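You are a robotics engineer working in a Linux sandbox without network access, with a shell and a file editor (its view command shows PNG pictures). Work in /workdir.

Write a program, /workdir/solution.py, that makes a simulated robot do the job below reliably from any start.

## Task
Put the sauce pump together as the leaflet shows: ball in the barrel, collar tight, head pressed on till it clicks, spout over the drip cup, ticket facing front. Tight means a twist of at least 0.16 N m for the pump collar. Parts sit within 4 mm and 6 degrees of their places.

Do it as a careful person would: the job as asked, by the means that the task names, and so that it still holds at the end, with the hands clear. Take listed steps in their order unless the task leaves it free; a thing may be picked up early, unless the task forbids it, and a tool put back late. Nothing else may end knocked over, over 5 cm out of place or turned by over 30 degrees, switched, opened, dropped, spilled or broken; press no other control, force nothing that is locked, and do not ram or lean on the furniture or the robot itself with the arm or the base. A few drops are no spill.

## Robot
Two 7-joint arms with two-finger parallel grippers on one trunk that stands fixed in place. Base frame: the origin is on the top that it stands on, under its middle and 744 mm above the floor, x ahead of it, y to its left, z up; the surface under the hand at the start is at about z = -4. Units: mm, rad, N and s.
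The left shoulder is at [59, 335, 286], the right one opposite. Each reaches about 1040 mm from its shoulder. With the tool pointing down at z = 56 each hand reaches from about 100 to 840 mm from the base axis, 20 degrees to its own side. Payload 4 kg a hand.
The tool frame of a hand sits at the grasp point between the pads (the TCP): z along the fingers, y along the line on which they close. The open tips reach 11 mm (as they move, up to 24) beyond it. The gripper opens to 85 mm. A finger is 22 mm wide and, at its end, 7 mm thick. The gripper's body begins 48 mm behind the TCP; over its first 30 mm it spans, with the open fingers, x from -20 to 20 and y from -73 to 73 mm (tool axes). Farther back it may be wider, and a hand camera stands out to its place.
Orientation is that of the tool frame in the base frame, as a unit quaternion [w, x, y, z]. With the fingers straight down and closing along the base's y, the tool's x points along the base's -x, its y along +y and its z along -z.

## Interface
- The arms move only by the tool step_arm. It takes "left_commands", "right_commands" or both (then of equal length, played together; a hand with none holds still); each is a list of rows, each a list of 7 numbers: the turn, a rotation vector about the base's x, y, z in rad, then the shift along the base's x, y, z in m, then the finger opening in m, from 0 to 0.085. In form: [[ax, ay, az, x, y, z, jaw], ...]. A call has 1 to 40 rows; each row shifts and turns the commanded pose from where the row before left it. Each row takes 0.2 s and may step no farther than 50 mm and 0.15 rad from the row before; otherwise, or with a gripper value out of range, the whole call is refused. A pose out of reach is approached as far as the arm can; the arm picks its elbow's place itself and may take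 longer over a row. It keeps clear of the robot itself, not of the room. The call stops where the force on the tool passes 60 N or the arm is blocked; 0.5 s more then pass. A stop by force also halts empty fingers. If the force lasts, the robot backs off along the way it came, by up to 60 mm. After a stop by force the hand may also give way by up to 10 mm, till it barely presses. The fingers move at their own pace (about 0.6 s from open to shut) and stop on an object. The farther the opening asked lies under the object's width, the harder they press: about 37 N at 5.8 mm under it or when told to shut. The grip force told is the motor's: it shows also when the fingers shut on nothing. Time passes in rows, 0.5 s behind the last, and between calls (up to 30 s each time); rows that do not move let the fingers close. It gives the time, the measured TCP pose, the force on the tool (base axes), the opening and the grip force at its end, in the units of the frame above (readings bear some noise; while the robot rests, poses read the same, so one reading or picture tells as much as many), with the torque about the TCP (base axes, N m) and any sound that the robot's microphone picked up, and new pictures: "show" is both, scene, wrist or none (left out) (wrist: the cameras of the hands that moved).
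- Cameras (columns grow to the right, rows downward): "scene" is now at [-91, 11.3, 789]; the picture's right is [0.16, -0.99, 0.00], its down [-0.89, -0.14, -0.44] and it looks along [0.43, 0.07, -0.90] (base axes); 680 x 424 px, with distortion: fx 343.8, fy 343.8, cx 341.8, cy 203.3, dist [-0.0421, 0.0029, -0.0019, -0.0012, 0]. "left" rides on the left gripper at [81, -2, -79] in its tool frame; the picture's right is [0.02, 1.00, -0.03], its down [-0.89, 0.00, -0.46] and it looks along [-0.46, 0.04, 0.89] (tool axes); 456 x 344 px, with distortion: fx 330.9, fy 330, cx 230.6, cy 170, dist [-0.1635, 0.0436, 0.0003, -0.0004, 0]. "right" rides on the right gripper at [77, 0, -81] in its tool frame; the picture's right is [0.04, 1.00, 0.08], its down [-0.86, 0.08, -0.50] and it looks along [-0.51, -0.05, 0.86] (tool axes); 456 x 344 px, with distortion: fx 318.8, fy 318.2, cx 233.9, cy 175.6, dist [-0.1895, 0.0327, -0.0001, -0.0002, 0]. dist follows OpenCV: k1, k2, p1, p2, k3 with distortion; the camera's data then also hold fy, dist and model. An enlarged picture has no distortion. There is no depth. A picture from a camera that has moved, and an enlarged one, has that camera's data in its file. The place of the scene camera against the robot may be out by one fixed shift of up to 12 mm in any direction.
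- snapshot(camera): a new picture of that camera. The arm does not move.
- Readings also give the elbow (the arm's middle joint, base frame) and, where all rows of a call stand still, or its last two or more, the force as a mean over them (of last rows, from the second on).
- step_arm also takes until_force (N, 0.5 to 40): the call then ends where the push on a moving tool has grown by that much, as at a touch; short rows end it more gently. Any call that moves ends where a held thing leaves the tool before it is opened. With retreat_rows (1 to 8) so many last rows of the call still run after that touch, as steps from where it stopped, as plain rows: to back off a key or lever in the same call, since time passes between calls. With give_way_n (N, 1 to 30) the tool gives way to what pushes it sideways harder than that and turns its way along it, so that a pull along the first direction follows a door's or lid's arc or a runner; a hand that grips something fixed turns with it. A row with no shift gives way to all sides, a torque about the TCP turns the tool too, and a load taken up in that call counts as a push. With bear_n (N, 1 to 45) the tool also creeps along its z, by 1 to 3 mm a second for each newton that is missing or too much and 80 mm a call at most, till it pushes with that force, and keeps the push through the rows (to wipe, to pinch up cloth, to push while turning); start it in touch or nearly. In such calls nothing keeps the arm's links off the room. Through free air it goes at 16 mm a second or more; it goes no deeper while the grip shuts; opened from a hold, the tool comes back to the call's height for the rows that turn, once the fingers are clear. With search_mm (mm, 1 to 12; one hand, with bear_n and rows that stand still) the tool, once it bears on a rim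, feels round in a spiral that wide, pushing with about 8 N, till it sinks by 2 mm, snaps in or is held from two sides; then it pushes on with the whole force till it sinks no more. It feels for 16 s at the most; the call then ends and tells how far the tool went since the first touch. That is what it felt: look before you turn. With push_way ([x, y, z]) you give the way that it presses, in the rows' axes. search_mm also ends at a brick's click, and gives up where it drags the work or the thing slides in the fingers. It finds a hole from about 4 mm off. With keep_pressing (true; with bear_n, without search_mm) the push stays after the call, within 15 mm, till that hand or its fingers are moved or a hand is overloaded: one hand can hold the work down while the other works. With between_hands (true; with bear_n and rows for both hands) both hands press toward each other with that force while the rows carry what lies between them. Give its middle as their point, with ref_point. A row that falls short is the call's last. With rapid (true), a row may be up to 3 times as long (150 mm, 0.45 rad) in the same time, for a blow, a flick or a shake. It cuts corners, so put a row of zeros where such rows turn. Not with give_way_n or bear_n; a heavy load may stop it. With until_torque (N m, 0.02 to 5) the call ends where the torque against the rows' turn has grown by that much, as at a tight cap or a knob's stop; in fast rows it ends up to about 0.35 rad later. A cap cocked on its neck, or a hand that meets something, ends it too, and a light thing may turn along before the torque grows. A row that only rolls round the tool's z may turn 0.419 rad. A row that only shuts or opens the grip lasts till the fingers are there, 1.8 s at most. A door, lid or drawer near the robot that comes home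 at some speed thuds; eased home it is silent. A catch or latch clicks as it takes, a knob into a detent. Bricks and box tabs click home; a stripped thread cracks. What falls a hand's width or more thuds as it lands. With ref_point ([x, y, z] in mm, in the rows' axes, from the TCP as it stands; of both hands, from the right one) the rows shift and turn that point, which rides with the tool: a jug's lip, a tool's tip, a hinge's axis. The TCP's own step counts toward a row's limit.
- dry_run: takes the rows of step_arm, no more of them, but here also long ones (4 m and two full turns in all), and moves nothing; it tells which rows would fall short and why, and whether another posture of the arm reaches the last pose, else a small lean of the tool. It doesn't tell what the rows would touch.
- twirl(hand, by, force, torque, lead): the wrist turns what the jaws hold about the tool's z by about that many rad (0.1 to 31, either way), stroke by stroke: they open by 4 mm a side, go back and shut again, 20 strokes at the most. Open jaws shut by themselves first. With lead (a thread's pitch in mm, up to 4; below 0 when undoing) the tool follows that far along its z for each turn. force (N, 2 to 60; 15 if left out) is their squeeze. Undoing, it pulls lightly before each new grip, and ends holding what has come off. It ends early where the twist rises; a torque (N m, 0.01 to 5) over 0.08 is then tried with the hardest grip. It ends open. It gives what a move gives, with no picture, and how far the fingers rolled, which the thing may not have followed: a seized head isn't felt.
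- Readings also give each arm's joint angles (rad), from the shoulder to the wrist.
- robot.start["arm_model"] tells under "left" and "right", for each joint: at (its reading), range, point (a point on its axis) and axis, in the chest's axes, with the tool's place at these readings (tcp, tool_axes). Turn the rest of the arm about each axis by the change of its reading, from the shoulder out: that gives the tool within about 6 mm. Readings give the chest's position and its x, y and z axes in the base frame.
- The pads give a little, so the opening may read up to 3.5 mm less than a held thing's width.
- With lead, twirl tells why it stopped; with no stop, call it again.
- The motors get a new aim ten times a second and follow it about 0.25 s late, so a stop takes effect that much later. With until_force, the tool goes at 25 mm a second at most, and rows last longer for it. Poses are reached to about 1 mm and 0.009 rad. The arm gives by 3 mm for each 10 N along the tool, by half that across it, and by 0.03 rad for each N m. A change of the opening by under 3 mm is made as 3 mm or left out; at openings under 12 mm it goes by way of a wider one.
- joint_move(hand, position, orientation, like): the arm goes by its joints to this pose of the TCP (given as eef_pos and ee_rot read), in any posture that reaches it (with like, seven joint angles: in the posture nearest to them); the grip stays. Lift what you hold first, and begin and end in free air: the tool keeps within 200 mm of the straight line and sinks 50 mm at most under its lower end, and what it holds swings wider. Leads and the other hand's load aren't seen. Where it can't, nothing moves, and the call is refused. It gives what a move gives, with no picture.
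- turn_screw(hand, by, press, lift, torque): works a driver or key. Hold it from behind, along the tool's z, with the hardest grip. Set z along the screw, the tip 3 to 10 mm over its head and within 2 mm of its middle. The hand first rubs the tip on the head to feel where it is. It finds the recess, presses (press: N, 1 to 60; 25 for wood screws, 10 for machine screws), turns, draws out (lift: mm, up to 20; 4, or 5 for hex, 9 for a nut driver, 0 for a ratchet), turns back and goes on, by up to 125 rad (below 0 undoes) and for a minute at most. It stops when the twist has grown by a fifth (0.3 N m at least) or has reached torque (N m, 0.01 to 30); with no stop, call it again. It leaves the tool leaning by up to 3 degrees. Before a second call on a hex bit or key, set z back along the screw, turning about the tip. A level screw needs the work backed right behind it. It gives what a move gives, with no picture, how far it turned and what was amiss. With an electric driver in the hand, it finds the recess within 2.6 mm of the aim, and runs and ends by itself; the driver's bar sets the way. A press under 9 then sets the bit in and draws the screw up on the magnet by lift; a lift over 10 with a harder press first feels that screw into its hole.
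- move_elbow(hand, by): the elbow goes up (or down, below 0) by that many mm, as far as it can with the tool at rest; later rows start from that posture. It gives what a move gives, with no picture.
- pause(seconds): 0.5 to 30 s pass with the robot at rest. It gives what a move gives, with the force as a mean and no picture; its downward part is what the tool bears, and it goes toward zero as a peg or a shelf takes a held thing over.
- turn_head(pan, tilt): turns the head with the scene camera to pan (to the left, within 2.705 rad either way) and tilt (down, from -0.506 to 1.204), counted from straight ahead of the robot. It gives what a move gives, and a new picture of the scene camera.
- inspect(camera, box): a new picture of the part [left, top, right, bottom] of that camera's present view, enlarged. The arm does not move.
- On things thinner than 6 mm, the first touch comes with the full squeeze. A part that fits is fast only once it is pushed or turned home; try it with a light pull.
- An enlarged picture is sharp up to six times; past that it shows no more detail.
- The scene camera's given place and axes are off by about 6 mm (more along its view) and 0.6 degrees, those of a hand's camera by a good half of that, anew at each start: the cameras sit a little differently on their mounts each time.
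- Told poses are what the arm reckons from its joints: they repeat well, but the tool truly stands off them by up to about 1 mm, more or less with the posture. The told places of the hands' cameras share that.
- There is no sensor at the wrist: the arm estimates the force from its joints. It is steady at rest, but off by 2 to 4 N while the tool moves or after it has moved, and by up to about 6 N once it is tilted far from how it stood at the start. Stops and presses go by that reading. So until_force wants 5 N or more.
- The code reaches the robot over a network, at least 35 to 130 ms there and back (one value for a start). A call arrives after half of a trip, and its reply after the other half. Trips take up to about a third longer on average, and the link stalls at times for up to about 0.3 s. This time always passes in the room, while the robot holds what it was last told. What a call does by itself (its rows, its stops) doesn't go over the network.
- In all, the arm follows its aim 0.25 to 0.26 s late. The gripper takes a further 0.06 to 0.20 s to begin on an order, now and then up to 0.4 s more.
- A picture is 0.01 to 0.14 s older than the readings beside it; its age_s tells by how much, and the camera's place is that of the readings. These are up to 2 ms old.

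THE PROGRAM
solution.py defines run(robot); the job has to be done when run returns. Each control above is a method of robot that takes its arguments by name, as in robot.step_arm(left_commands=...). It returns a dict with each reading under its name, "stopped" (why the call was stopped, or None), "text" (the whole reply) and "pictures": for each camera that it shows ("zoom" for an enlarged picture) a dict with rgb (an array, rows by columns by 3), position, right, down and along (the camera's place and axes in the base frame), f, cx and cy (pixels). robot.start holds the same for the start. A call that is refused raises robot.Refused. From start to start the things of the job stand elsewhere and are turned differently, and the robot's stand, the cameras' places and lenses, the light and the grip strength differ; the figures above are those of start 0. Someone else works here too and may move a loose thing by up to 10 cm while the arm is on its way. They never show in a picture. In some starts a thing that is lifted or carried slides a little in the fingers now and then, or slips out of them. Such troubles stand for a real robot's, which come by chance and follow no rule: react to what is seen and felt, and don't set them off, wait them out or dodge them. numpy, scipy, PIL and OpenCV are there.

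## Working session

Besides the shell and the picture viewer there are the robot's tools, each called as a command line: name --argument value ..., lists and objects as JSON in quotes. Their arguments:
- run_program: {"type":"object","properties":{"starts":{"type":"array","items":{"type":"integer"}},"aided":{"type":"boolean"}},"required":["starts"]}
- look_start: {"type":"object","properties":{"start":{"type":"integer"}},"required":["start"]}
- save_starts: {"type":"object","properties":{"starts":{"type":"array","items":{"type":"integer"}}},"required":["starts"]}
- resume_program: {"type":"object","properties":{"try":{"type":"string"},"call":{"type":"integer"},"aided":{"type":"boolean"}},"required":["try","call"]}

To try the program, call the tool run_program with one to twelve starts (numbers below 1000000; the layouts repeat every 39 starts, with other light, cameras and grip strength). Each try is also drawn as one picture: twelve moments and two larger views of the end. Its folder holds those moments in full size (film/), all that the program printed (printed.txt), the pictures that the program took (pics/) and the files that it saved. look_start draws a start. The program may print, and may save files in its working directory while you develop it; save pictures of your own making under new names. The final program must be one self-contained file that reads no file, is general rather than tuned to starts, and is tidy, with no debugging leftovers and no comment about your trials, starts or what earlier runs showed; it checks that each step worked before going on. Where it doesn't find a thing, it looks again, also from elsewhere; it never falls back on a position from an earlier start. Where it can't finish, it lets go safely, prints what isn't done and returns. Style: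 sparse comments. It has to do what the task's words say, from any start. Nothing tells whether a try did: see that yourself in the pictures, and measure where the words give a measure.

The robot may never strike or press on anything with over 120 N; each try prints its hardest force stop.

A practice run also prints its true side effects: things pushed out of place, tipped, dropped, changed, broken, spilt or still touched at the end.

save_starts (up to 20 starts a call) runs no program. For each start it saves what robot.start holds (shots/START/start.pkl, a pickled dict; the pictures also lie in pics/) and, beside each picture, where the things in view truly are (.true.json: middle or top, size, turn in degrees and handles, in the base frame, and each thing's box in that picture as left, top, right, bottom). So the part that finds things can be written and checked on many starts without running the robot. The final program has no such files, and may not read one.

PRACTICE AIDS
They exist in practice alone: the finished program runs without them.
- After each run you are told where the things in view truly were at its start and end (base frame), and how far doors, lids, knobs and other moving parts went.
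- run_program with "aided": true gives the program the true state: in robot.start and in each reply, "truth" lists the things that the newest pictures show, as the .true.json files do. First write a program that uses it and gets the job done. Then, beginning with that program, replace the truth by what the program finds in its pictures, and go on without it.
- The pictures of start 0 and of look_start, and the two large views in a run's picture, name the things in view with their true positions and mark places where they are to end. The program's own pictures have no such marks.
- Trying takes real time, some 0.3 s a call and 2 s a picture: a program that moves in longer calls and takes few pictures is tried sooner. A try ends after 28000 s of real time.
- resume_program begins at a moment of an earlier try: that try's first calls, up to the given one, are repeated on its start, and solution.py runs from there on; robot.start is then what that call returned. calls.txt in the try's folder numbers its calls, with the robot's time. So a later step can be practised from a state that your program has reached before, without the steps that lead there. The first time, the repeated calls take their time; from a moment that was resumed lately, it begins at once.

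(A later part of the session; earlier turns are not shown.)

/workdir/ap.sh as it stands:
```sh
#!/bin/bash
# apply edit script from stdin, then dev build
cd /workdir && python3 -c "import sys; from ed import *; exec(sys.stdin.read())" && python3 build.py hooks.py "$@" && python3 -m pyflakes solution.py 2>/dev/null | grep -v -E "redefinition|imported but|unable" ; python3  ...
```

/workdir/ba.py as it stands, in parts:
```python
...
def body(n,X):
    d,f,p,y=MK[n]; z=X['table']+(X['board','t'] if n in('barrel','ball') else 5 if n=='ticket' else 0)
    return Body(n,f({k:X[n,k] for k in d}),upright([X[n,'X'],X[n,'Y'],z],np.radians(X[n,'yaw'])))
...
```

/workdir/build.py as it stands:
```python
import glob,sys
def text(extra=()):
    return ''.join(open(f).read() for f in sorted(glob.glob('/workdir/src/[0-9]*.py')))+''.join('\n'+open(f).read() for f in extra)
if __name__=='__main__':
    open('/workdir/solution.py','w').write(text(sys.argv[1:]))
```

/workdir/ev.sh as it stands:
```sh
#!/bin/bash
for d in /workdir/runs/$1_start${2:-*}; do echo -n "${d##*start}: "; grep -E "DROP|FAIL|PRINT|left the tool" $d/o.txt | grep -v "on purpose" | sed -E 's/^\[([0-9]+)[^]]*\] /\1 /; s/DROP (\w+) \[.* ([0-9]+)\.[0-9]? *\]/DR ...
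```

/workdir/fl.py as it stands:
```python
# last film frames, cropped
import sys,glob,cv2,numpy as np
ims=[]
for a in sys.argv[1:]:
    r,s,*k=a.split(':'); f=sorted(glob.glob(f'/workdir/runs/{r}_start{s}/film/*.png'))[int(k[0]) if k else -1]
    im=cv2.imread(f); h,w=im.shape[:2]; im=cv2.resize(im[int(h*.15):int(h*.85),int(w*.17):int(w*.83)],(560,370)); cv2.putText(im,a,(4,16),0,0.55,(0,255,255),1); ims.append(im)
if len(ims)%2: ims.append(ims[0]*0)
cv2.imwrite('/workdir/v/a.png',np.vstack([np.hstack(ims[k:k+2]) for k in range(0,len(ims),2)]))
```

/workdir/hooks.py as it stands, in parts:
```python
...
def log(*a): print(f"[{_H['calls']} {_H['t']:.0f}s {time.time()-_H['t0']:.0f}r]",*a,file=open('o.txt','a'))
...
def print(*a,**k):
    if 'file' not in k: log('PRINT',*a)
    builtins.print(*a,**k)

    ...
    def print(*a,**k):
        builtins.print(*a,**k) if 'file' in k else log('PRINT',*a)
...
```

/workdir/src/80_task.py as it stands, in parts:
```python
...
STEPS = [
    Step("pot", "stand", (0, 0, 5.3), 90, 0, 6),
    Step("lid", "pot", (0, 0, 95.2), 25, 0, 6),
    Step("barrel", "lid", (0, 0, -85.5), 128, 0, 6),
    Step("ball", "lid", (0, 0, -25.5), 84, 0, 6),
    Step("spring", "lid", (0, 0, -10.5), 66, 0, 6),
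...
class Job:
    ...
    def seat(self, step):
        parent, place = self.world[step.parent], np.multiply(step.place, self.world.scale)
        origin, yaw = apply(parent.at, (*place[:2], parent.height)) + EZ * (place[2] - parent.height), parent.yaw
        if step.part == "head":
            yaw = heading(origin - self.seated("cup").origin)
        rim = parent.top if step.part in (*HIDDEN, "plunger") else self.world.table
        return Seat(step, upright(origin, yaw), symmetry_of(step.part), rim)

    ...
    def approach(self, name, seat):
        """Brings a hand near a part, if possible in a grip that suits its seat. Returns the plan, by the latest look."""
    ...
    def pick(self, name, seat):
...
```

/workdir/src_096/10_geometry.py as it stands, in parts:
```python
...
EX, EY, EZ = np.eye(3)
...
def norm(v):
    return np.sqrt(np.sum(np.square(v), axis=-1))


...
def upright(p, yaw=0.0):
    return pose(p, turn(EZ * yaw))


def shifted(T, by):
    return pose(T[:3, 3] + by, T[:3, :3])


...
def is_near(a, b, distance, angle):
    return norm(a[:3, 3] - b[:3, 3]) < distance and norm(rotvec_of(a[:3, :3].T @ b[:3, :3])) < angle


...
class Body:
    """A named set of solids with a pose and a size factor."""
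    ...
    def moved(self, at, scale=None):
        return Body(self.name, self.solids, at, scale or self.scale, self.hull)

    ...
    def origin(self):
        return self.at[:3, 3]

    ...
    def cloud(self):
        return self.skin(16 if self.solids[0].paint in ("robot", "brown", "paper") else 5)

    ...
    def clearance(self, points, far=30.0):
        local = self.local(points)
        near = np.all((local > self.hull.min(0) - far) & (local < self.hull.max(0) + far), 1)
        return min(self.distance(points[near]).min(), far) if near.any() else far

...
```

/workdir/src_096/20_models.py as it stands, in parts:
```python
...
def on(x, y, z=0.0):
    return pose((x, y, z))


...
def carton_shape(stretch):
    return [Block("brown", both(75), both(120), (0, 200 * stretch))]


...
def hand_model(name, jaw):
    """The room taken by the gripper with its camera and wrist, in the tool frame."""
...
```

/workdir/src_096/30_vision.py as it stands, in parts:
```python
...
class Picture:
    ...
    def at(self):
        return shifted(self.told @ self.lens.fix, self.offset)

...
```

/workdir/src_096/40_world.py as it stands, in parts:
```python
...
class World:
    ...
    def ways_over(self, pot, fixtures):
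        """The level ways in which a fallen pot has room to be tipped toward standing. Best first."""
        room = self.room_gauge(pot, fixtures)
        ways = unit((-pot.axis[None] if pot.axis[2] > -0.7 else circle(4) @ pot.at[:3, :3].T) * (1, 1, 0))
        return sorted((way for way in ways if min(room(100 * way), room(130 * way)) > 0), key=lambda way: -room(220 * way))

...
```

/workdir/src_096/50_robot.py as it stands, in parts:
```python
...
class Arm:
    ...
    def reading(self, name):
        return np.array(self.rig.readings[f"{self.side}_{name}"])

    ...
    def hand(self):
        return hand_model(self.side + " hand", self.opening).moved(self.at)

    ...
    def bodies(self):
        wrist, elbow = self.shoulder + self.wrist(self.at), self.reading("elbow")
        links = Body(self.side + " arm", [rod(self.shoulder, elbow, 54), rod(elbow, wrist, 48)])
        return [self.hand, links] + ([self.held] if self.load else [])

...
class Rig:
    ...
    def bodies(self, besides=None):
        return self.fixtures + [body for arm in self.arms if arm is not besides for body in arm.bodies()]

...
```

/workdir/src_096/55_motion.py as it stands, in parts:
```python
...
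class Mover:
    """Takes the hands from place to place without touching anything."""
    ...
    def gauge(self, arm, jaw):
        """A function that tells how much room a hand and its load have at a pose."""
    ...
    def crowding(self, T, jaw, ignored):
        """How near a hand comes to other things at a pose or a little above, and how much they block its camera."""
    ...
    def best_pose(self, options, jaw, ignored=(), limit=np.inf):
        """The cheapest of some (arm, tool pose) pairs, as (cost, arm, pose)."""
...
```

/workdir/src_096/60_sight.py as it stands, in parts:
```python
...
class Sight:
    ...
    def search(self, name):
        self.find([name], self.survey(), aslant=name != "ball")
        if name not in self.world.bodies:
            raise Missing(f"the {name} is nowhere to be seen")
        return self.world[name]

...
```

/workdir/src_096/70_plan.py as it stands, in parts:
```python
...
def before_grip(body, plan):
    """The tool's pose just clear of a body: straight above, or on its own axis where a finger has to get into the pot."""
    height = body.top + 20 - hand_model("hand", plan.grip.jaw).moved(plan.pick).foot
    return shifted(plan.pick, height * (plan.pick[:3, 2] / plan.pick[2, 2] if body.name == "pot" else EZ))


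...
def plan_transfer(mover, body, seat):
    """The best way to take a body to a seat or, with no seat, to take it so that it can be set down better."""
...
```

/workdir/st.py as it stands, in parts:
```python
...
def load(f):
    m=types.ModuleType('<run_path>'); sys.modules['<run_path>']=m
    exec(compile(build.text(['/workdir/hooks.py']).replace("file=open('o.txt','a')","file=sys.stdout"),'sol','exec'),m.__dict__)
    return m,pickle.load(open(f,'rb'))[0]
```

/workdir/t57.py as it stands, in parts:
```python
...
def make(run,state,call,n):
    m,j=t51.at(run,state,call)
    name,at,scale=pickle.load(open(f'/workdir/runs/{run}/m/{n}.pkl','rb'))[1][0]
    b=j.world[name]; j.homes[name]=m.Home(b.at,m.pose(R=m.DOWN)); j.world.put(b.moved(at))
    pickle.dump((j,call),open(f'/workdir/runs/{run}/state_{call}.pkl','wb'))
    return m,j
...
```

```bash
cd /workdir && ls runs/097_start293/film; python3 - <<'EOF'
import re
t=open('runs/097_start293/texts.txt').read()
for n in (233,234,246,269):
    m=re.search(r'^%d step_arm.*?(?=^\d+ \w+ \{)'%n,t,re.S|re.M)
    print(n, re.sub(r'right_\w+[^\n]*\n|chest[^\n]*\n|head[^\n]*\n','',m.group(0))[:900])
EOF
cat t50.py; cat t56.py; sed -n 1,203p src/40_world.py | grep -n "def \|class "
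```

```text
00_0s.png
01_20s.png
02_34s.png
03_64s.png
04_82s.png
05_102s.png
06_116s.png
07_140s.png
08_156s.png
09_183s.png
10_205s.png
11_247s.png
233 233 step_arm {} t: 198.3
left_eef_pos: [230.6, 599.6, 350.2]
left_ee_rot: [0.201, 0.555, 0.795, -0.142]
left_force: [-0.7, 0.9, 0.2]
left_mean force: [-0.7, 0.86, 0.22]
left_torque: [-0.14, -0.22, 0.0]
left_opening: 17.1
left_grip_force: 0.1
left_joint angles: [-1.424, 0.295, -0.185, 1.496, -0.257, 1.745, -0.681]
left_elbow: [72.0, 451.0, 689.1]
left joints allow a turn about the tool's z of: [5.061, -2.443]

234 234 step_arm {} t: 205.1
left_eef_pos: [565.3, 407.2, 159.8]
left_ee_rot: [0.163, 0.785, 0.563, -0.203]
left_force: [-7.3, -3.3, 26.0]
left_torque: [2.89, -1.78, 0.83]
left_opening: 17.1
left_grip_force: 0.0
left_joint angles: [-0.586, 0.876, -0.4, 1.192, -0.141, 1.405, -0.923]
left_elbow: [324.8, 513.0, 557.2]
left joints allow a turn about the tool's z of: [4.712, -2.443]

246 246 step_arm {} t: 213.6
left_eef_pos: [559.4, 406.6, 159.4]
left_ee_rot: [0.157, 0.787, 0.559, -0.208]
left_force: [-0.9, -0.1, -2.0]
left_torque: [-0.22, -0.04, 0.22]
left_opening: 17.1
left_grip_force: 0.1
left_joint angles: [-0.579, 0.869, -0.386, 1.199, -0.143, 1.415, -0.913]
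left_elbow: [325.1, 510.2, 559.0]
left joints allow a turn about the tool's z of: [4.712, -2.443]
stops so far: 1, the hardest at 86 N
stopped in row 2 (left hand): the force on the tool passed its limit at 86 N (the readings are from after the stop); the commanded pose is now the measured one

269 269 step_arm {} t: 229.2
left_eef_pos: [558.8, 402.7, 170.1]
left_ee_rot: [0.171, 0.776, 0.559, -0.238]
left_force: [-2.1, 0.2, -0.2]
left_torque: [-0.22, -0.3, 0.16]
left_opening: 17.1
left_grip_force: 0.2
left_joint angles: [-0.586, 0.895, -0.387, 1.145, -0.18, 1.496, -0.922]
left_elbow: [329.0, 516.1, 551.0]
left joints allow a turn about the tool's z of: [4.712, -2.443]
stops so far: 2, the hardest at 86 N
stopped in row 23 (left hand): the force on the tool passed its limit at 73 N (the readings are from after the stop); the commanded pose is now the measured one

import st,sys,cv2,numpy as np
m,j=st.load(sys.argv[1]); b=j.world[sys.argv[2]]
im=np.full((440,440,3),255,np.uint8)
for o in sorted(j.world.without()+j.rig.fixtures,key=lambda o:o is b):
    for p in o.cloud:
        q=(p-b.middle)*0.9; cv2.circle(im,(int(220-q[1]),int(220-q[0])),1,(0,0,255) if o is b else (int(np.clip(200-p[2],0,255)),int(np.clip(200-2*p[2],0,255)),0),-1)
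cv2.imwrite('v/a.png',im)
# make a state for a resume from the middle of a step
import t51,sys,pickle,numpy as np
run,state,call=sys.argv[1],sys.argv[2],int(sys.argv[3])
m,j=t51.at(run,state,call)
for spec in sys.argv[4:]:
    side,c=spec.split(':'); r=t51.readings(run,int(c)); a=j.rig.arms[side=='right']
    a.__dict__.setdefault('stations',[]).append(m.pose(np.array(r[side+'_eef_pos']),m.Rotation.from_quat(np.roll(r[side+'_ee_rot'],-1)).as_matrix()))
b=j.world.bodies.pop(state); j.homes[state]=m.Home(b.at,m.pose(R=m.DOWN))
pickle.dump((j,call),open(f'/workdir/runs/{run}/state_{call}.pkl','wb'))
7:def cells(points):
12:def peaks(chart, spacing, least):
23:def distinct(finds, spacing):
30:def rolls(body):
34:class World:
35:    def __init__(self):
39:    def __getitem__(self, name):
42:    def put(self, body):
45:    def join(self, name, other, at):
50:    def without(self, *names):
53:    def chart(self, picture, paint, height, weight=1):
57:    def map_table(self, picture):
65:    def silhouette(self, picture, votes, name, shape, yaws, give):
72:        def placed(values):
76:        def covered(values):
83:        def climb(start):
93:    def find_obstacles(self, picture):
113:    def gap_under(self, body):
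118:    def free_spots(self, radius):
128:    def room_gauge(self, body, fixtures):
134:    def ways_out(self, body, fixtures):
145:    def ways_over(self, pot, fixtures):
151:    def overlaps(self, body, others):
158:    def spots(self, picture, name, height):
172:    def matches(self, picture, name, lying):
```

```bash
cd /workdir && sed -n 57,150p src/40_world.py; cat t51.py t57.py st.py; python3 - <<'EOF'
import st,numpy as np
m,j=st.load('097_start293/state_pot.pkl') if True else None
for n,b in j.world.bodies.items():
    print(n,b.origin.round(0),round(np.degrees(b.yaw)),b.scale,round(b.top), b.cloud.min(0).round(0),b.cloud.max(0).round(0))
EOF
```

```text
    def map_table(self, picture):
        """Charts where the table is bare, and how far each place lies inside its edge."""
        mask = (self.chart(picture, "table", 0) > 0.5).astype(np.uint8)
        self.bare = cv2.medianBlur(mask, 5)
        mask = cv2.morphologyEx(mask, cv2.MORPH_OPEN, np.ones((21, 21)))
        cv2.fillConvexPoly(mask, cv2.convexHull(cv2.findNonZero(mask)), 1)
        self.margin = CELL * (cv2.distanceTransform(mask, cv2.DIST_L2, 3) - cv2.distanceTransform(1 - mask, cv2.DIST_L2, 3))

    def silhouette(self, picture, votes, name, shape, yaws, give):
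        """The upright box that covers the most votes in the picture, and the share that vote for it."""
        sums, corners = np.cumsum(cv2.blur(votes, (5, 5)), 1), Body(name, shape(1)).corners
        heat = cv2.blur(cv2.blur(votes[::4, ::4], (40, 40)), (20, 20))
        seed = picture.on_level(4.0 * np.array(cv2.minMaxLoc(heat)[3]), self.table + 100) - 100 * EZ
        run = np.linspace(0.01, 0.99, 50)[:, None, None]

        def placed(values):
            sizes = 1 + np.sin(values[3:]) * (0.1, give)
            return upright(seed + 60 * np.r_[values[:2], 0], values[2] / 2), *sizes

        def covered(values):
            at, scale, stretch = placed(values)
            pixels = picture.project(apply(at, corners * scale * (1, 1, stretch)))
            hull = cv2.convexHull(pixels.astype(np.float32))[:, 0]
            sides = np.roll(hull, -1, 0) - hull
            return sample(sums, hull + run * sides).mean(0) @ sides[:, 1], cv2.contourArea(hull)

        def climb(start):
            options = dict(initial_simplex=start + 0.6 * np.eye(6, 5), xatol=0.02, fatol=50)
            return minimize(lambda values: -covered(values)[0], start, method="Nelder-Mead", options=options)

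        starts = np.array(list(itertools.product(steps(3, 0.5), steps(4, 0.5), 2 * yaws, [0], [0])))
        starts = sorted(starts, key=lambda start: -covered(start)[0])[:5]
        best = climb(min(map(climb, starts), key=lambda result: result.fun).x).x
        at, scale, stretch = placed(best)
        return Body(name, shape(stretch), at, scale), np.divide(*covered(best))

    def find_obstacles(self, picture):
        """Finds the cartons and the leaflet."""
        paper, brown, table = (picture.paint(paint) for paint in ("paper", "brown", "table"))
        shown, over_table = np.pad(np.ones_like(paper)[4:-4, 4:-4], 4), np.zeros_like(paper)
        for body in picture.robot + [self["stand"]]:
            picture.blank(shown, body, 4)
        rim = picture.project(GRID[np.abs(self.margin - 4) < 2] + EZ * self.table)
        cv2.fillConvexPoly(over_table, cv2.convexHull(rim.astype(np.int32)), 1)
        votes = shown * (paper * over_table - table - brown)
        votes[int(picture.project(self["stand"].point((-120, 0, 0)))[1]):] = 0
        self.put(self.silhouette(picture, votes, "leaflet", leaflet_shape, self["stand"].yaw + steps(0.5, 0.15), 0)[0])
        self.put(Body("leaflet foot", LEAFLET_FOOT, self["leaflet"].at, self["leaflet"].scale))
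        picture.blank(shown, self["leaflet"])
        votes = brown - shown * (paper + table)
        for number in range(3):
            carton, share = self.silhouette(picture, votes, f"carton {number}", carton_shape, np.arange(6) * PI / 6, 0.18)
            picture.blank(votes, carton, 8)
            if share > 0.2:
                self.put(carton.moved(carton.at, 1.06 * carton.scale))

    def gap_under(self, body):
        """How far a body's foot is above what lies under its middle."""
        drop = ray_lengths(self.without(body.name), body.middle, -EZ[None])[0]
        return body.foot - max(body.middle[2] - drop, self.table)

    def free_spots(self, radius):
        """Bare places on the table, first those that are roomy and near to both arms."""
        bare = self.bare.copy()
        for body in self.without():
            bare[cells(body.cloud)] = 0
        room = CELL * cv2.distanceTransform(bare, cv2.DIST_L2, 3)
        awkward = norm(GRID - CENTRE) + 2 * np.maximum(220 - GRID[..., 0], 0)
        merit = (room > radius) * (2000 + 3 * np.minimum(room, radius + 50) - awkward)
        return [spot + EZ * self.table for spot in itertools.islice(peaks(merit, 70, 0), 10)]

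    def room_gauge(self, body, fixtures):
        """A function that tells how much room a body has after a level shift."""
        points = np.vstack([other.cloud for other in self.without(body.name) + fixtures])
        points = points[points[:, 2] > body.foot + 2]
        return lambda shift: min(body.clearance(points - shift, 30 + body.reach), self.margin[cells(body.middle + shift)] - 40)

    def ways_out(self, body, fixtures):
        """Level shifts that take a body away from the things round it, sideways if it rolls. Best first."""
        room, choices = self.room_gauge(body, fixtures), []
        for way in circle(2 if rolls(body) and body.name != "ball" else 24) @ turn(EZ * (heading(body.axis) + PI / 2)).T:
            shifts = np.arange(0, 150, 10)[:, None] * way
            rooms = np.array([room(shift) for shift in shifts])
            squeeze = np.maximum(min(rooms[0] - 2, 0) - np.minimum.accumulate(rooms), 0)
            merits = rooms - 20 * squeeze - 0.1 * norm(shifts) - 0.2 * norm(body.middle + shifts - CENTRE)
            choices.append(max(zip(merits[2:] - merits[0], shifts[2:]), key=first))
        return [shift for gain, shift in sorted(choices, key=first, reverse=True)[:8] if gain > 0]

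    def ways_over(self, pot, fixtures):
        """The level ways in which a fallen pot has room to be tipped toward standing. Best first."""
        room = self.room_gauge(pot, fixtures)
        ways = unit((-pot.axis[None] if pot.axis[2] > -0.7 else circle(4) @ pot.at[:3, :3].T) * (1, 1, 0))
        return sorted((way for way in ways if min(room(100 * way), room(130 * way)) > 0), key=lambda way: -room(220 * way))

import st,sys,re,numpy as np,ast
def readings(run,call):
    t=open(f'/workdir/runs/{run}/texts.txt').read()
    out={}
    for blk in re.split(r'\n(?=\d+ \w+ \{)',t):
        n=int(blk.split()[0])
        if n>call: break
        for k,v in re.findall(r'^((?:left|right)_[\w ]+): (.*)$',blk,re.M):
            try: out[k]=ast.literal_eval(v)
            except Exception: pass
    return out
def at(run,state,call):
    m,j=st.load(f'/workdir/runs/{run}/state_{state}.pkl')
    j.rig.readings.update(readings(run,call))
    for a in j.rig.arms: a.aim=a.at; a.jaw=min(a.opening,85.0)
    return m,j
if __name__=='__main__':
    m,j=at(sys.argv[1],sys.argv[2],int(sys.argv[3]))
    for a in j.rig.arms: print(a.side,a.at[:3,3],a.at[:3,2],a.posture(a.at),a.reading('joint angles'),a.reading('elbow'))
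    a=j.rig.arms[sys.argv[4]=='right']
    j.world.bodies.pop(sys.argv[2],None)
    room=j.mover.gauge(a,a.opening)
    for T in j.mover.climb(a,a.aim,a.opening,680):
        h=m.hand_model('hand',a.opening).moved(T)
        print(T[:3,3],round(room(T),1),{b.name:round(h.clearance(b.cloud,40),1) for b in j.rig.bodies(a)+j.world.without()+[a.sweep] if h.clearance(b.cloud,40)<40})
# state with a part where measurement N saw it
import t51,sys,pickle,numpy as np
def make(run,state,call,n):
    m,j=t51.at(run,state,call)
    name,at,scale=pickle.load(open(f'/workdir/runs/{run}/m/{n}.pkl','rb'))[1][0]
    b=j.world[name]; j.homes[name]=m.Home(b.at,m.pose(R=m.DOWN)); j.world.put(b.moved(at))
    pickle.dump((j,call),open(f'/workdir/runs/{run}/state_{call}.pkl','wb'))
    return m,j
if __name__=='__main__': make(sys.argv[1],sys.argv[2],int(sys.argv[3]),sys.argv[4])
# load a pickled Job state offline
import sys,types,pickle,build,time
def load(f):
    m=types.ModuleType('<run_path>'); sys.modules['<run_path>']=m
    exec(compile(build.text(['/workdir/hooks.py']).replace("file=open('o.txt','a')","file=sys.stdout"),'sol','exec'),m.__dict__)
    return m,pickle.load(open(f,'rb'))[0]Traceback (most recent call last):
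  File "<stdin>", line 2, in <module>
  File "/workdir/st.py", line 6, in load
    return m,pickle.load(open(f,'rb'))[0]
                         ~~~~^^^^^^^^
FileNotFoundError: [Errno 2] No such file or directory: '097_start293/state_pot.pkl'
```

View /workdir/runs/097_start293/film/10_205s.png

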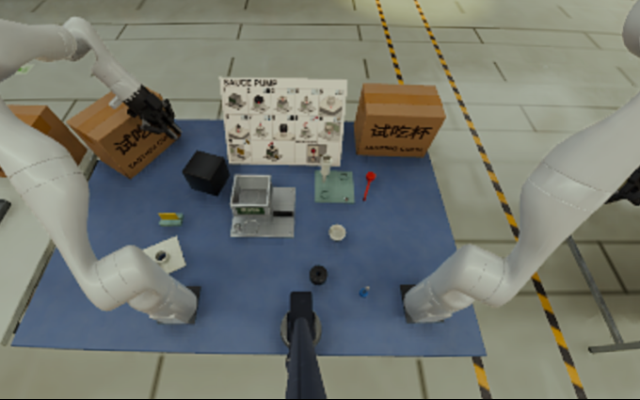

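```bash
cd /workdir; python3 - <<'EOF'
import st,t51,numpy as np
m,j=t51.at('097_start293','pot',234)
for n,b in j.world.bodies.items():
    if 'carton' in n or 'leaf' in n: print(n,b.origin.round(0),round(np.degrees(b.yaw)),round(b.scale,3),round(b.top), b.cloud.min(0).round(0),b.cloud.max(0).round(0))
print(j.world.table,j.world.scale)
a=j.rig.arms[0]
true=m.Body('c',m.carton_shape(180/200),m.upright((637,600,5),np.radians(-32+90)))
print(a.hand.clearance(true.cloud,80),[a.hand.clearance(b.cloud,80) for n,b in j.world.bodies.items() if 'carton' in n])
EOF
ls shots | wc -l; ls t5*.py; head -30 t58.py; head -30 t55.py
```

```text
leaflet [622.  57.  -1.] -2 0.981 261 [ 545. -154.   -0.] [744. 265. 261.]
leaflet foot [622.  57.  -1.] -2 0.981 4 [ 563. -148.   -1.] [728. 260.   4.]
carton 0 [579. 699.  -1.] 13 1.166 222 [462. 543.  -1.] [695. 855. 222.]
carton 1 [ 673. -339.   -1.] 177 1.111 205 [ 584. -476.   -1.] [ 763. -201.  205.]
carton 2 [639. 601.  -1.] 58 1.108 205 [483. 460.  -1.] [796. 742. 205.]
-0.982872499307606 0.9898401232272966
-3.7658763841220093 [np.float64(5.537342533039159), 80, np.float64(-16.669251184082498)]
40
t5.py
t50.py
t51.py
t52.py
t53.py
t54.py
t55.py
t56.py
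t57.py
t58.py
# last overview of a run, matches of a part
import st,sys,glob,json,cv2,numpy as np
from t53 import data
run,state,name=sys.argv[1:4]
m,j=st.load(f'/workdir/runs/{state}'); w=j.world
ns=[int(f[-13:-10]) for f in sorted(glob.glob(f'/workdir/runs/{run}/pics/*_zoom.json')) if json.load(open(f))['f']<420 and json.load(open(f))['position'][2]>700]
n=ns[0]; p=m.Picture(m.stitched(data(run,n),[data(run,k) for k in range(n-12,n)]),j.rig.scene,j.rig.fixtures); w.bodies.pop(name,None)
foot=w['leaflet foot']
for drop in (),('leaflet foot',):
    for d in drop: w.bodies.pop(d)
    for lying in [0*m.EZ]+m.LOOKS[name].lying: print(drop,lying,[(round(s,2),b.middle) for s,b in w.matches(p,name,lying)[:2]])
im=p.image[...,::-1].astype(np.uint8).copy()
for b,c in (foot,(0,255,0)),(w['leaflet'],(0,255,255)): cv2.polylines(im,[cv2.convexHull(p.project(b.corners).astype(np.int32))],True,c,1)
u=p.project(np.array(eval(sys.argv[4]),float)).astype(int); cv2.imwrite('v/a.png',cv2.resize(im[u[1]-100:u[1]+100,u[0]-130:u[0]+130],None,fx=2,fy=2))
import st,sys,glob,cv2,os,numpy as np,pickle
from t54 import overview,draw
from multiprocessing import Pool
def one(run):
    try:
        m,j=st.load(f'/workdir/runs/{run}/state_pot.pkl'); w=j.world
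        for l in j.rig.lenses: l.casts=[c for c in l.casts if len(c)==3]
        p=overview(m,j,run); old=w['leaflet']; w.map_table(p); w.find_obstacles(p); new=w['leaflet']
    except Exception as e: return None
    im=p.image[...,::-1].astype(np.uint8).copy(); draw(im,p,old,(0,0,255))
    for b in w.without():
        if b.name=='leaflet' or 'carton' in b.name: draw(im,p,b,(0,255,0))
    pts=np.vstack([new.point([(-70,y,2) for y in np.linspace(-205,205,80)])]); px=p.project(pts); n=m.unit(px[-1]-px[0])[::-1]*(1,-1); d=p.density(pts[40])
    offs=np.arange(-30,31,1.0); s=p.alignment(px[:,None]+offs[None,:,None]*n*d,np.tile(n,(80,1)),1.5*d)
    im=cv2.resize(im,(320,200),interpolation=cv2.INTER_AREA)[:120]; cv2.putText(im,run[9:],(2,12),0,0.45,(0,0,0),1)
    return run,m.norm(old.origin-new.origin),np.degrees(new.yaw-w['stand'].yaw),offs[s.argmax()],s.max(),new.scale,im
if __name__=='__main__':
    runs={}
    for f in sorted(glob.glob('/workdir/runs/*/state_pot.pkl')): r=f.split('/')[-2]; runs[r[4:]]=r
    R=[r for r in Pool(3).map(one,[r for r in runs.values() if r[:3]>='039']) if r]; pickle.dump(R,open('leaf.pkl','wb'))
    print(len(R)); A=np.array([r[1:6] for r in R]); print(np.percentile(A,[0,5,50,95,100],axis=0).round(2).tolist())
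    R.sort(key=lambda r:r[4]-abs(r[3])/30)
    for r in R[:12]: print(r[0],np.round(r[1:6],2).tolist())
    ims=[r[6] for r in R[:16]]; cv2.imwrite('v/a.png',np.vstack([np.hstack(ims[i:i+4]) for i in range(0,16,4)]))
```

```bash
cd /workdir && grep -n "before_grip" src/*.py && ./ap.sh <<'EOF'
sub('70','''def before_grip(body, plan):''','''def before_grip(body, grip, pick):''')
sub('70','''    height = body.top + 20 - hand_model("hand", plan.grip.jaw).moved(plan.pick).foot
    return shifted(plan.pick, height * (plan.pick[:3, 2] / plan.pick[2, 2] if body.name == "pot" else EZ))''','''    height = body.top + 20 - hand_model("hand", grip.jaw).moved(pick).foot
    return shifted(pick, height * (pick[:3, 2] / pick[2, 2] if body.name == "pot" else EZ))''')
sub('70','''        placing, place = 0.0, pick
        if seat and pick is not None:
''','''        if pick is not None and body.name == "pot":
            picking = max(picking, mover.best_pose([(arm, before_grip(body, grip, pick))], grip.jaw, [body.name])[0])
        if pick is None or cost + picking >= best.cost:
            continue
        placing, place = 0.0, pick
        if seat:
''')
sub('80','before_grip(body, plan), plan.grip.jaw)','before_grip(body, plan.grip, plan.pick), plan.grip.jaw)')
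sub('80','''        _, arm, grip, target = plan = self.approach(name, seat)''','''        _, arm, grip, target = self.approach(name, seat)''')
sub('80','start, tips = before_grip(body, plan),','start, tips = before_grip(body, grip, target),')
EOF
python3 - <<'EOF'
import t57,numpy as np,time
m,j=t57.make('097_start293','pot',221,'28')
b=j.world['pot']; print(b.middle,b.axis)
print(m.plan_transfer(j.mover,b,j.seat(m.STEPS[0])) is not None, m.plan_transfer(j.mover,b,None) is not None)
print(j.world.ways_over(b,j.rig.fixtures))
for a in j.rig.arms: print(a.side,a.at[:3,3],a.opening)
EOF
sed -n 215,223p runs/097_start293/calls.txt
```

```text
src/70_plan.py:80:def before_grip(body, plan):
src/80_task.py:77:                self.mover.bring(plan.arm, before_grip(body, plan), plan.grip.jaw)
src/80_task.py:89:        start, tips = before_grip(body, plan), hand_model("hand", grip.jaw).moved(target).foot
[478.6 311.7  48.2] [0.3 0.9 0. ]
[0 0s 1r] plan pot 1.5r left cost 27.4 grip 6.7 tilt 36 roll -2.2
[0 0s 2r] plan pot 0.4r left cost 16.1 grip 6.7 tilt 36 roll -2.2
True True
[]
left [229.7 599.9 350.2] 85.2
right [ 229.8 -599.9  351. ] 85.2
215 186.0 s inspect
216 191.7 s inspect
217 191.7 s inspect
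218 191.8 s inspect
219 192.5 s inspect
220 192.6 s inspect
221 192.6 s inspect
222 194.8 s inspect
223 194.8 s inspect
```

```bash
cd /workdir && cat drop.off; cp drop.off drop.json; echo "097_start293/state_221.pkl:pot:lid" > resume.txt
```

```text
{"none":1}
```

resume_program --try "097_start293" --call 221

```text
start 293: the program ran to its end; ended at 271 s after 79 calls; force stops 0; side effects: none; picture: runs/098_start293/film.png
truly, at the start (base frame, mm): square sauce pot middle [479.0, 381.0, 48.0], turned -83.0 degrees; sauce pot lid middle [196.0, 407.0, 12.0], turned -153.0 degrees; pump barrel middle [474.0, -83.0, 67.0], turned 22.0 degrees; valve ball middle [397.0, -153.0, 10.0], turned -9.0 degrees; pump spring middle [284.0, 192.0, 21.0], turned -54.0 degrees; pump plunger middle [92.0, -175.0, 31.0], turned -83.0 degrees; drip cup middle [271.0, -113.0, 10.0], turned -75.0 degrees; oyster sauce ticket middle [323.0, 412.0, 25.0], turned 91.0 degrees; pump collar middle [140.0, -50.0, 13.0], turned 98.0 degrees; pump head middle [449.0, -232.0, 11.0], turned -110.0 degrees; ticket rest middle [323.0, 412.0, 5.0], turned -89.0 degrees; draining board middle [456.0, -119.0, 20.0], turned -92.0 degrees; leaflet middle [644.0, 54.0, 126.0], turned -92.0 degrees; tasting cups carton middle [637.0, 600.0, 95.0], turned -32.0 degrees
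truly, at the end (base frame, mm): square sauce pot middle [392.0, 153.0, 53.0], turned -2.0 degrees; sauce pot lid middle [393.0, 154.0, 112.0], turned 178.0 degrees; pump barrel middle [474.0, -83.0, 67.0], turned 22.0 degrees; valve ball middle [397.0, -153.0, 10.0], turned -9.0 degrees; pump spring middle [284.0, 192.0, 21.0], turned -54.0 degrees; pump plunger middle [92.0, -175.0, 31.0], turned -83.0 degrees; drip cup middle [271.0, -113.0, 10.0], turned -75.0 degrees; oyster sauce ticket middle [323.0, 412.0, 25.0], turned 91.0 degrees; pump collar middle [140.0, -50.0, 13.0], turned 98.0 degrees; pump head middle [449.0, -232.0, 11.0], turned -110.0 degrees; ticket rest middle [323.0, 412.0, 5.0], turned -89.0 degrees
```

```bash
cd /workdir && ./ev.sh 098; rm -f drop.json resume.txt; ./ap.sh <<'EOF'
sub('50','''        if not stopped and not is_near(self.aim, poses[-1], 1.8, 0.02) and is_near(self.at, poses[-1], 30, 0.1):
''','''        free = not stopped and norm(self.reading("force")) < 15
        if free and not is_near(self.aim, poses[-1], 1.8, 0.02) and is_near(self.at, poses[-1], 30, 0.1):
''')
sub('80','''            if self.mover.best_pose([option], jaw, limit=6)[1]:
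''','''            if self.mover.best_pose([option], jaw, limit=6)[1] and self.mover.crowding(T @ on(0, 0, -70), jaw, ()) < np.inf:
''')
EOF
cat >> hooks.py <<'EOF'
_travel=Mover.travel
def _tr(self,arm,goal,jaw=None):
    r=self.gauge(arm,arm.jaw if jaw is None or arm.load else jaw)(goal)
    if r<4: log('GOALROOM',round(r,1),[f.name for f in traceback.extract_stack()[-5:-1]])
    return _travel(self,arm,goal,jaw)
Mover.travel=_tr
EOF
python3 build.py hooks.py; python3 lint.py
```

```text
293: 
ARITY 2063 set()
ARITY 2509 ', '.join((part for part in PARTS if part not in job.done))
UNDEF top self
unused []
stored only set()
self attrs unknown {'parent', 'ROOM', 'place', 'part', 'LIKELY', 'catch', 'SURE', 'ALOFT', 'CLEAR', 'WAYS'}
lines 2510 longest 127
```

run_program --starts '[296,297,298,299,312,313]'

```text
start 296: the program ran to its end; ended at 791 s after 631 calls; force stops 0; side effects: none; picture: runs/099_start296/film.png
truly, at the start (base frame, mm): square sauce pot middle [357.0, 353.0, 44.0], turned -71.0 degrees; sauce pot lid middle [210.0, 309.0, 9.0], turned 95.0 degrees; pump barrel middle [440.0, -80.0, 64.0], turned 25.0 degrees; valve ball middle [383.0, -111.0, 7.0], turned -72.0 degrees; pump spring middle [293.0, -101.0, 11.0], turned -57.0 degrees; pump plunger middle [410.0, -174.0, 28.0], turned -2.0 degrees; drip cup middle [186.0, -94.0, 7.0], turned -130.0 degrees; oyster sauce ticket middle [412.0, 493.0, 22.0], turned 80.0 degrees; pump collar middle [203.0, -25.0, 10.0], turned -91.0 degrees; pump head middle [368.0, -254.0, 8.0], turned -86.0 degrees; leaflet middle [618.0, 223.0, 122.0], turned -83.0 degrees; tasting cups carton middle [628.0, -285.0, 93.0], turned -126.0 degrees; draining board middle [417.0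, -92.0, 16.0], turned -85.0 degrees; ticket rest middle [412.0, 493.0, 2.0], turned -100.0 degrees; tasting cups carton middle [591.0, 610.0, 93.0], turned -98.0 degrees
truly, at the end (base frame, mm): square sauce pot middle [356.0, 151.0, 50.0], turned -89.0 degrees; sauce pot lid middle [356.0, 151.0, 109.0], turned 91.0 degrees; pump plunger middle [356.0, 152.0, 152.0], turned -3.0 degrees; drip cup middle [262.0, 146.0, 13.0], turned 9.0 degrees; oyster sauce ticket middle [313.0, 50.0, 24.0], turned -87.0 degrees; pump collar middle [356.0, 151.0, 127.0], turned -45.0 degrees; pump head middle [315.0, 149.0, 189.0], turned -86.0 degrees; ticket rest middle [412.0, 493.0, 2.0], turned -100.0 degrees; tasting cups carton middle [591.0, 610.0, 93.0], turned -98.0 degrees

start 297: the program ran to its end; ended at 786 s after 627 calls; force stops 0; side effects: none; picture: runs/099_start297/film.png
truly, at the start (base frame, mm): square sauce pot middle [389.0, 181.0, 42.0], turned 173.0 degrees; sauce pot lid middle [174.0, 60.0, 6.0], turned 4.0 degrees; pump barrel middle [384.0, -229.0, 63.0], turned -68.0 degrees; valve ball middle [285.0, -280.0, 6.0], turned -45.0 degrees; pump spring middle [476.0, -6.0, 9.0], turned 98.0 degrees; pump plunger middle [155.0, -79.0, 0.0], turned 94.0 degrees; drip cup middle [194.0, -259.0, 4.0], turned -59.0 degrees; oyster sauce ticket middle [340.0, 326.0, 19.0], turned 74.0 degrees; pump collar middle [80.0, -184.0, 7.0], turned -78.0 degrees; pump head middle [224.0, -432.0, 5.0], turned -9.0 degrees; leaflet middle [621.0, -54.0, 116.0], turned -89.0 degrees; draining board middle [339.0, -256.0, 13.0], turned -101.0 degrees; tasting cups carton middle [596.0, -545.0, 88.0], turned -98.0 degrees
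truly, at the end (base frame, mm): square sauce pot middle [358.0, -28.0, 48.0], turned 172.0 degrees; sauce pot lid middle [358.0, -28.0, 109.0], turned -8.0 degrees; pump barrel middle [358.0, -28.0, 73.0], turned -63.0 degrees; pump spring middle [357.0, -27.0, 102.0], turned 101.0 degrees; pump plunger middle [358.0, -28.0, 154.0], turned 169.0 degrees; drip cup middle [263.0, -18.0, 10.0], turned 98.0 degrees; oyster sauce ticket middle [299.0, -125.0, 21.0], turned -97.0 degrees; pump collar middle [358.0, -28.0, 128.0], turned -139.0 degrees; pump head middle [316.0, -23.0, 192.0], turned -96.0 degrees
Trouble with the barrel: it slipped out of the fingers.
Trouble with the cup: it slipped out of the fingers.

start 298: the program ran to its end; ended at 1431 s after 1133 calls; force stops 0; side effects: none; picture: runs/099_start298/film.png
truly, at the start (base frame, mm): square sauce pot middle [390.0, 9.0, 47.0], turned -36.0 degrees; sauce pot lid middle [148.0, 16.0, 11.0], turned -45.0 degrees; pump barrel middle [451.0, -375.0, 67.0], turned 125.0 degrees; valve ball middle [413.0, -450.0, 9.0], turned 117.0 degrees; pump spring middle [273.0, -134.0, 19.0], turned 37.0 degrees; pump plunger middle [307.0, -281.0, 36.0], turned 80.0 degrees; drip cup middle [338.0, -502.0, 9.0], turned -11.0 degrees; oyster sauce ticket middle [359.0, 167.0, 24.0], turned 74.0 degrees; pump collar middle [190.0, -397.0, 12.0], turned -137.0 degrees; pump head middle [421.0, -594.0, 10.0], turned -61.0 degrees; leaflet middle [642.0, -213.0, 132.0], turned -84.0 degrees; draining board middle [450.0, -415.0, 18.0], turned -70.0 degrees; tasting cups carton middle [637.0, -653.0, 102.0], turned -90.0 degrees; ticket rest middle [359.0, 167.0, 4.0], turned -106.0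 degrees
truly, at the end (base frame, mm): square sauce pot middle [371.0, -181.0, 53.0], turned 3.0 degrees; sauce pot lid middle [370.0, -180.0, 112.0], turned -86.0 degrees; pump barrel middle [370.0, -179.0, 77.0], turned 129.0 degrees; pump plunger middle [370.0, -179.0, 157.0], turned 84.0 degrees; drip cup middle [276.0, -187.0, 15.0], turned 160.0 degrees; oyster sauce ticket middle [328.0, -284.0, 26.0], turned -86.0 degrees; pump collar middle [370.0, -180.0, 131.0], turned 48.0 degrees; pump head middle [329.0, -182.0, 194.0], turned -86.0 degrees; child shirts carton middle [475.0, 640.0, 97.0], turned -88.0 degrees; folded red t-shirt middle [30.0, 761.0, 48.0], turned -86.0 degrees; folded red t-shirt middle [26.0, 763.0, 27.0], turned -85.0 degrees; folded red t-shirt middle [25.0, 757.0, 6.0], turned -87.0 degrees
Trouble with the head: it slipped out of the fingers.
Trouble with the cup: it slipped out of the fingers.

start 299: the program ran to its end; ended at 715 s after 550 calls; force stops 0; side effects: none; picture: runs/099_start299/film.png
truly, at the start (base frame, mm): square sauce pot middle [305.0, 79.0, 40.0], turned 76.0 degrees; sauce pot lid middle [36.0, 167.0, 5.0], turned 120.0 degrees; pump barrel middle [315.0, -275.0, 58.0], turned -82.0 degrees; valve ball middle [237.0, -340.0, 3.0], turned -174.0 degrees; pump spring middle [387.0, -339.0, 8.0], turned -80.0 degrees; pump plunger middle [85.0, -174.0, 23.0], turned -5.0 degrees; drip cup middle [169.0, -218.0, 3.0], turned -48.0 degrees; oyster sauce ticket middle [369.0, 263.0, 18.0], turned 70.0 degrees; pump collar middle [-1.0, -163.0, 6.0], turned -113.0 degrees; pump head middle [98.0, -438.0, 4.0], turned -127.0 degrees; leaflet middle [537.0, -90.0, 126.0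], turned -105.0 degrees; tasting cups carton middle [501.0, -529.0, 84.0], turned -111.0 degrees
truly, at the end (base frame, mm): square sauce pot middle [285.0, -59.0, 45.0], turned 82.0 degrees; sauce pot lid middle [285.0, -58.0, 102.0], turned 171.0 degrees; pump barrel middle [285.0, -58.0, 69.0], turned -94.0 degrees; pump spring middle [285.0, -60.0, 95.0], turned -5.0 degrees; pump plunger middle [285.0, -58.0, 144.0], turned -12.0 degrees; drip cup middle [195.0, -49.0, 9.0], turned 171.0 degrees; oyster sauce ticket middle [229.0, -149.0, 20.0], turned -97.0 degrees; pump collar middle [285.0, -58.0, 120.0], turned 155.0 degrees; pump head middle [246.0, -55.0, 180.0], turned -95.0 degrees; tasting cups carton middle [501.0, -529.0, 84.0], turned -111.0 degrees; child shirts carton middle [534.0, 732.0, 95.0], turned -98.0 degrees

start 312: the program ran to its end; ended at 617 s after 508 calls; force stops 0; side effects: none; picture: runs/099_start312/film.png
truly, at the start (base frame, mm): square sauce pot middle [421.0, 352.0, 45.0], turned -25.0 degrees; sauce pot lid middle [225.0, 323.0, 10.0], turned -176.0 degrees; pump barrel middle [436.0, -41.0, 64.0], turned -121.0 degrees; valve ball middle [370.0, -92.0, 8.0], turned 73.0 degrees; pump spring middle [150.0, 214.0, 13.0], turned -60.0 degrees; pump plunger middle [396.0, -234.0, 29.0], turned -157.0 degrees; drip cup middle [205.0, -68.0, 8.0], turned -104.0 degrees; oyster sauce ticket middle [314.0, 524.0, 23.0], turned 71.0 degrees; pump collar middle [106.0, 84.0, 11.0], turned -159.0 degrees; pump head middle [284.0, -221.0, 9.0], turned -71.0 degrees; draining board middle [376.0, -82.0, 17.0], turned -90.0 degrees; leaflet middle [600.0, 99.0, 132.0], turned -100.0 degrees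; ticket rest middle [314.0, 524.0, 3.0], turned -109.0 degrees; tasting cups carton middle [571.0, -336.0, 92.0], turned -62.0 degrees
truly, at the end (base frame, mm): square sauce pot middle [370.0, 166.0, 51.0], turned -98.0 degrees; sauce pot lid middle [370.0, 166.0, 109.0], turned 173.0 degrees; pump plunger middle [370.0, 167.0, 152.0], turned -131.0 degrees; drip cup middle [277.0, 176.0, 14.0], turned 55.0 degrees; oyster sauce ticket middle [312.0, 73.0, 25.0], turned -96.0 degrees; pump collar middle [370.0, 166.0, 127.0], turned 174.0 degrees; pump head middle [330.0, 171.0, 189.0], turned -96.0 degrees; ticket rest middle [314.0, 524.0, 3.0], turned -109.0 degrees

start 313: the program ran to its end; ended at 621 s after 531 calls; force stops 0; side effects: none; picture: runs/099_start313/film.png
truly, at the start (base frame, mm): square sauce pot middle [314.0, 216.0, 46.0], turned 136.0 degrees; sauce pot lid middle [114.0, 125.0, 8.0], turned 12.0 degrees; pump barrel middle [425.0, -206.0, 66.0], turned -109.0 degrees; valve ball middle [353.0, -202.0, 6.0], turned -14.0 degrees; pump spring middle [180.0, -37.0, 11.0], turned 175.0 degrees; pump plunger middle [474.0, -156.0, 28.0], turned 34.0 degrees; drip cup middle [168.0, -321.0, 7.0], turned -82.0 degrees; oyster sauce ticket middle [304.0, 388.0, 22.0], turned 96.0 degrees; pump collar middle [132.0, -93.0, 10.0], turned 0.0 degrees; pump head middle [356.0, -362.0, 7.0], turned -65.0 degrees; tasting cups carton middle [624.0, -438.0, 96.0], turned -95.0 degrees; leaflet middle [524.0, 98.0, 125.0], turned -88.0 degrees; draining board middle [375.0, -206.0, 16.0], turned -86.0 degrees
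truly, at the end (base frame, mm): square sauce pot middle [345.0, 36.0, 52.0], turned -179.0 degrees; sauce pot lid middle [345.0, 36.0, 113.0], turned 0.0 degrees; pump barrel middle [345.0, 36.0, 77.0], turned -110.0 degrees; valve ball middle [346.0, 36.0, 79.0], turned 15.0 degrees; pump plunger middle [345.0, 36.0, 159.0], turned 33.0 degrees; drip cup middle [247.0, 32.0, 13.0], turned 71.0 degrees; oyster sauce ticket middle [301.0, -70.0, 24.0], turned -87.0 degrees; pump collar middle [345.0, 36.0, 132.0], turned -25.0 degrees; pump head middle [303.0, 34.0, 198.0], turned -87.0 degrees; ticket rest middle [304.0, 388.0, 2.0], turned -84.0 degrees; child shirts carton middle [467.0, 853.0, 100.0], turned -89.0 degrees; tasting cups carton middle [574.0, 461.0, 96.0], turned -91.0 degrees
```

```bash
cd /workdir; ./ev.sh 099; grep -h GOALROOM runs/099_start*/o.txt | cut -c1-150 | head -30; grep -h WARN runs/099_start*/o.txt | head -3; grep -n "STEP" runs/099_start298/o.txt | cut -c1-60; python3 fl.py 099:297 099:298
```

```text
296: 
297: 195  SLIP|195 it slipped out of fingers.|536  SLIP|536 it slipped out of fingers.|
298: 387  SLIP|387 it slipped out of fingers.|973  SLIP|973 it slipped out of fingers.|
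299: 
312: 
313: 
18:[103 68s 151r] STEP pot
28:[134 126s 190r] STEP lid
40:[169 152s 227r] STEP barrel
50:[200 179s 267r] STEP ball
59:[230 206s 299r] STEP spring
68:[258 232s 332r] STEP plunger
81:[312 288s 435r] STEP collar
111:[366 417s 672r] STEP head
284:[955 1185s 2041r] STEP cup
327:[1058 1348s 2248r] STEP ticket
351:[1122 1427s 2342r] STEP ticket
354:[1124 1427s 2344r] STEP cup
357:[1127 1427s 2346r] STEP head
```

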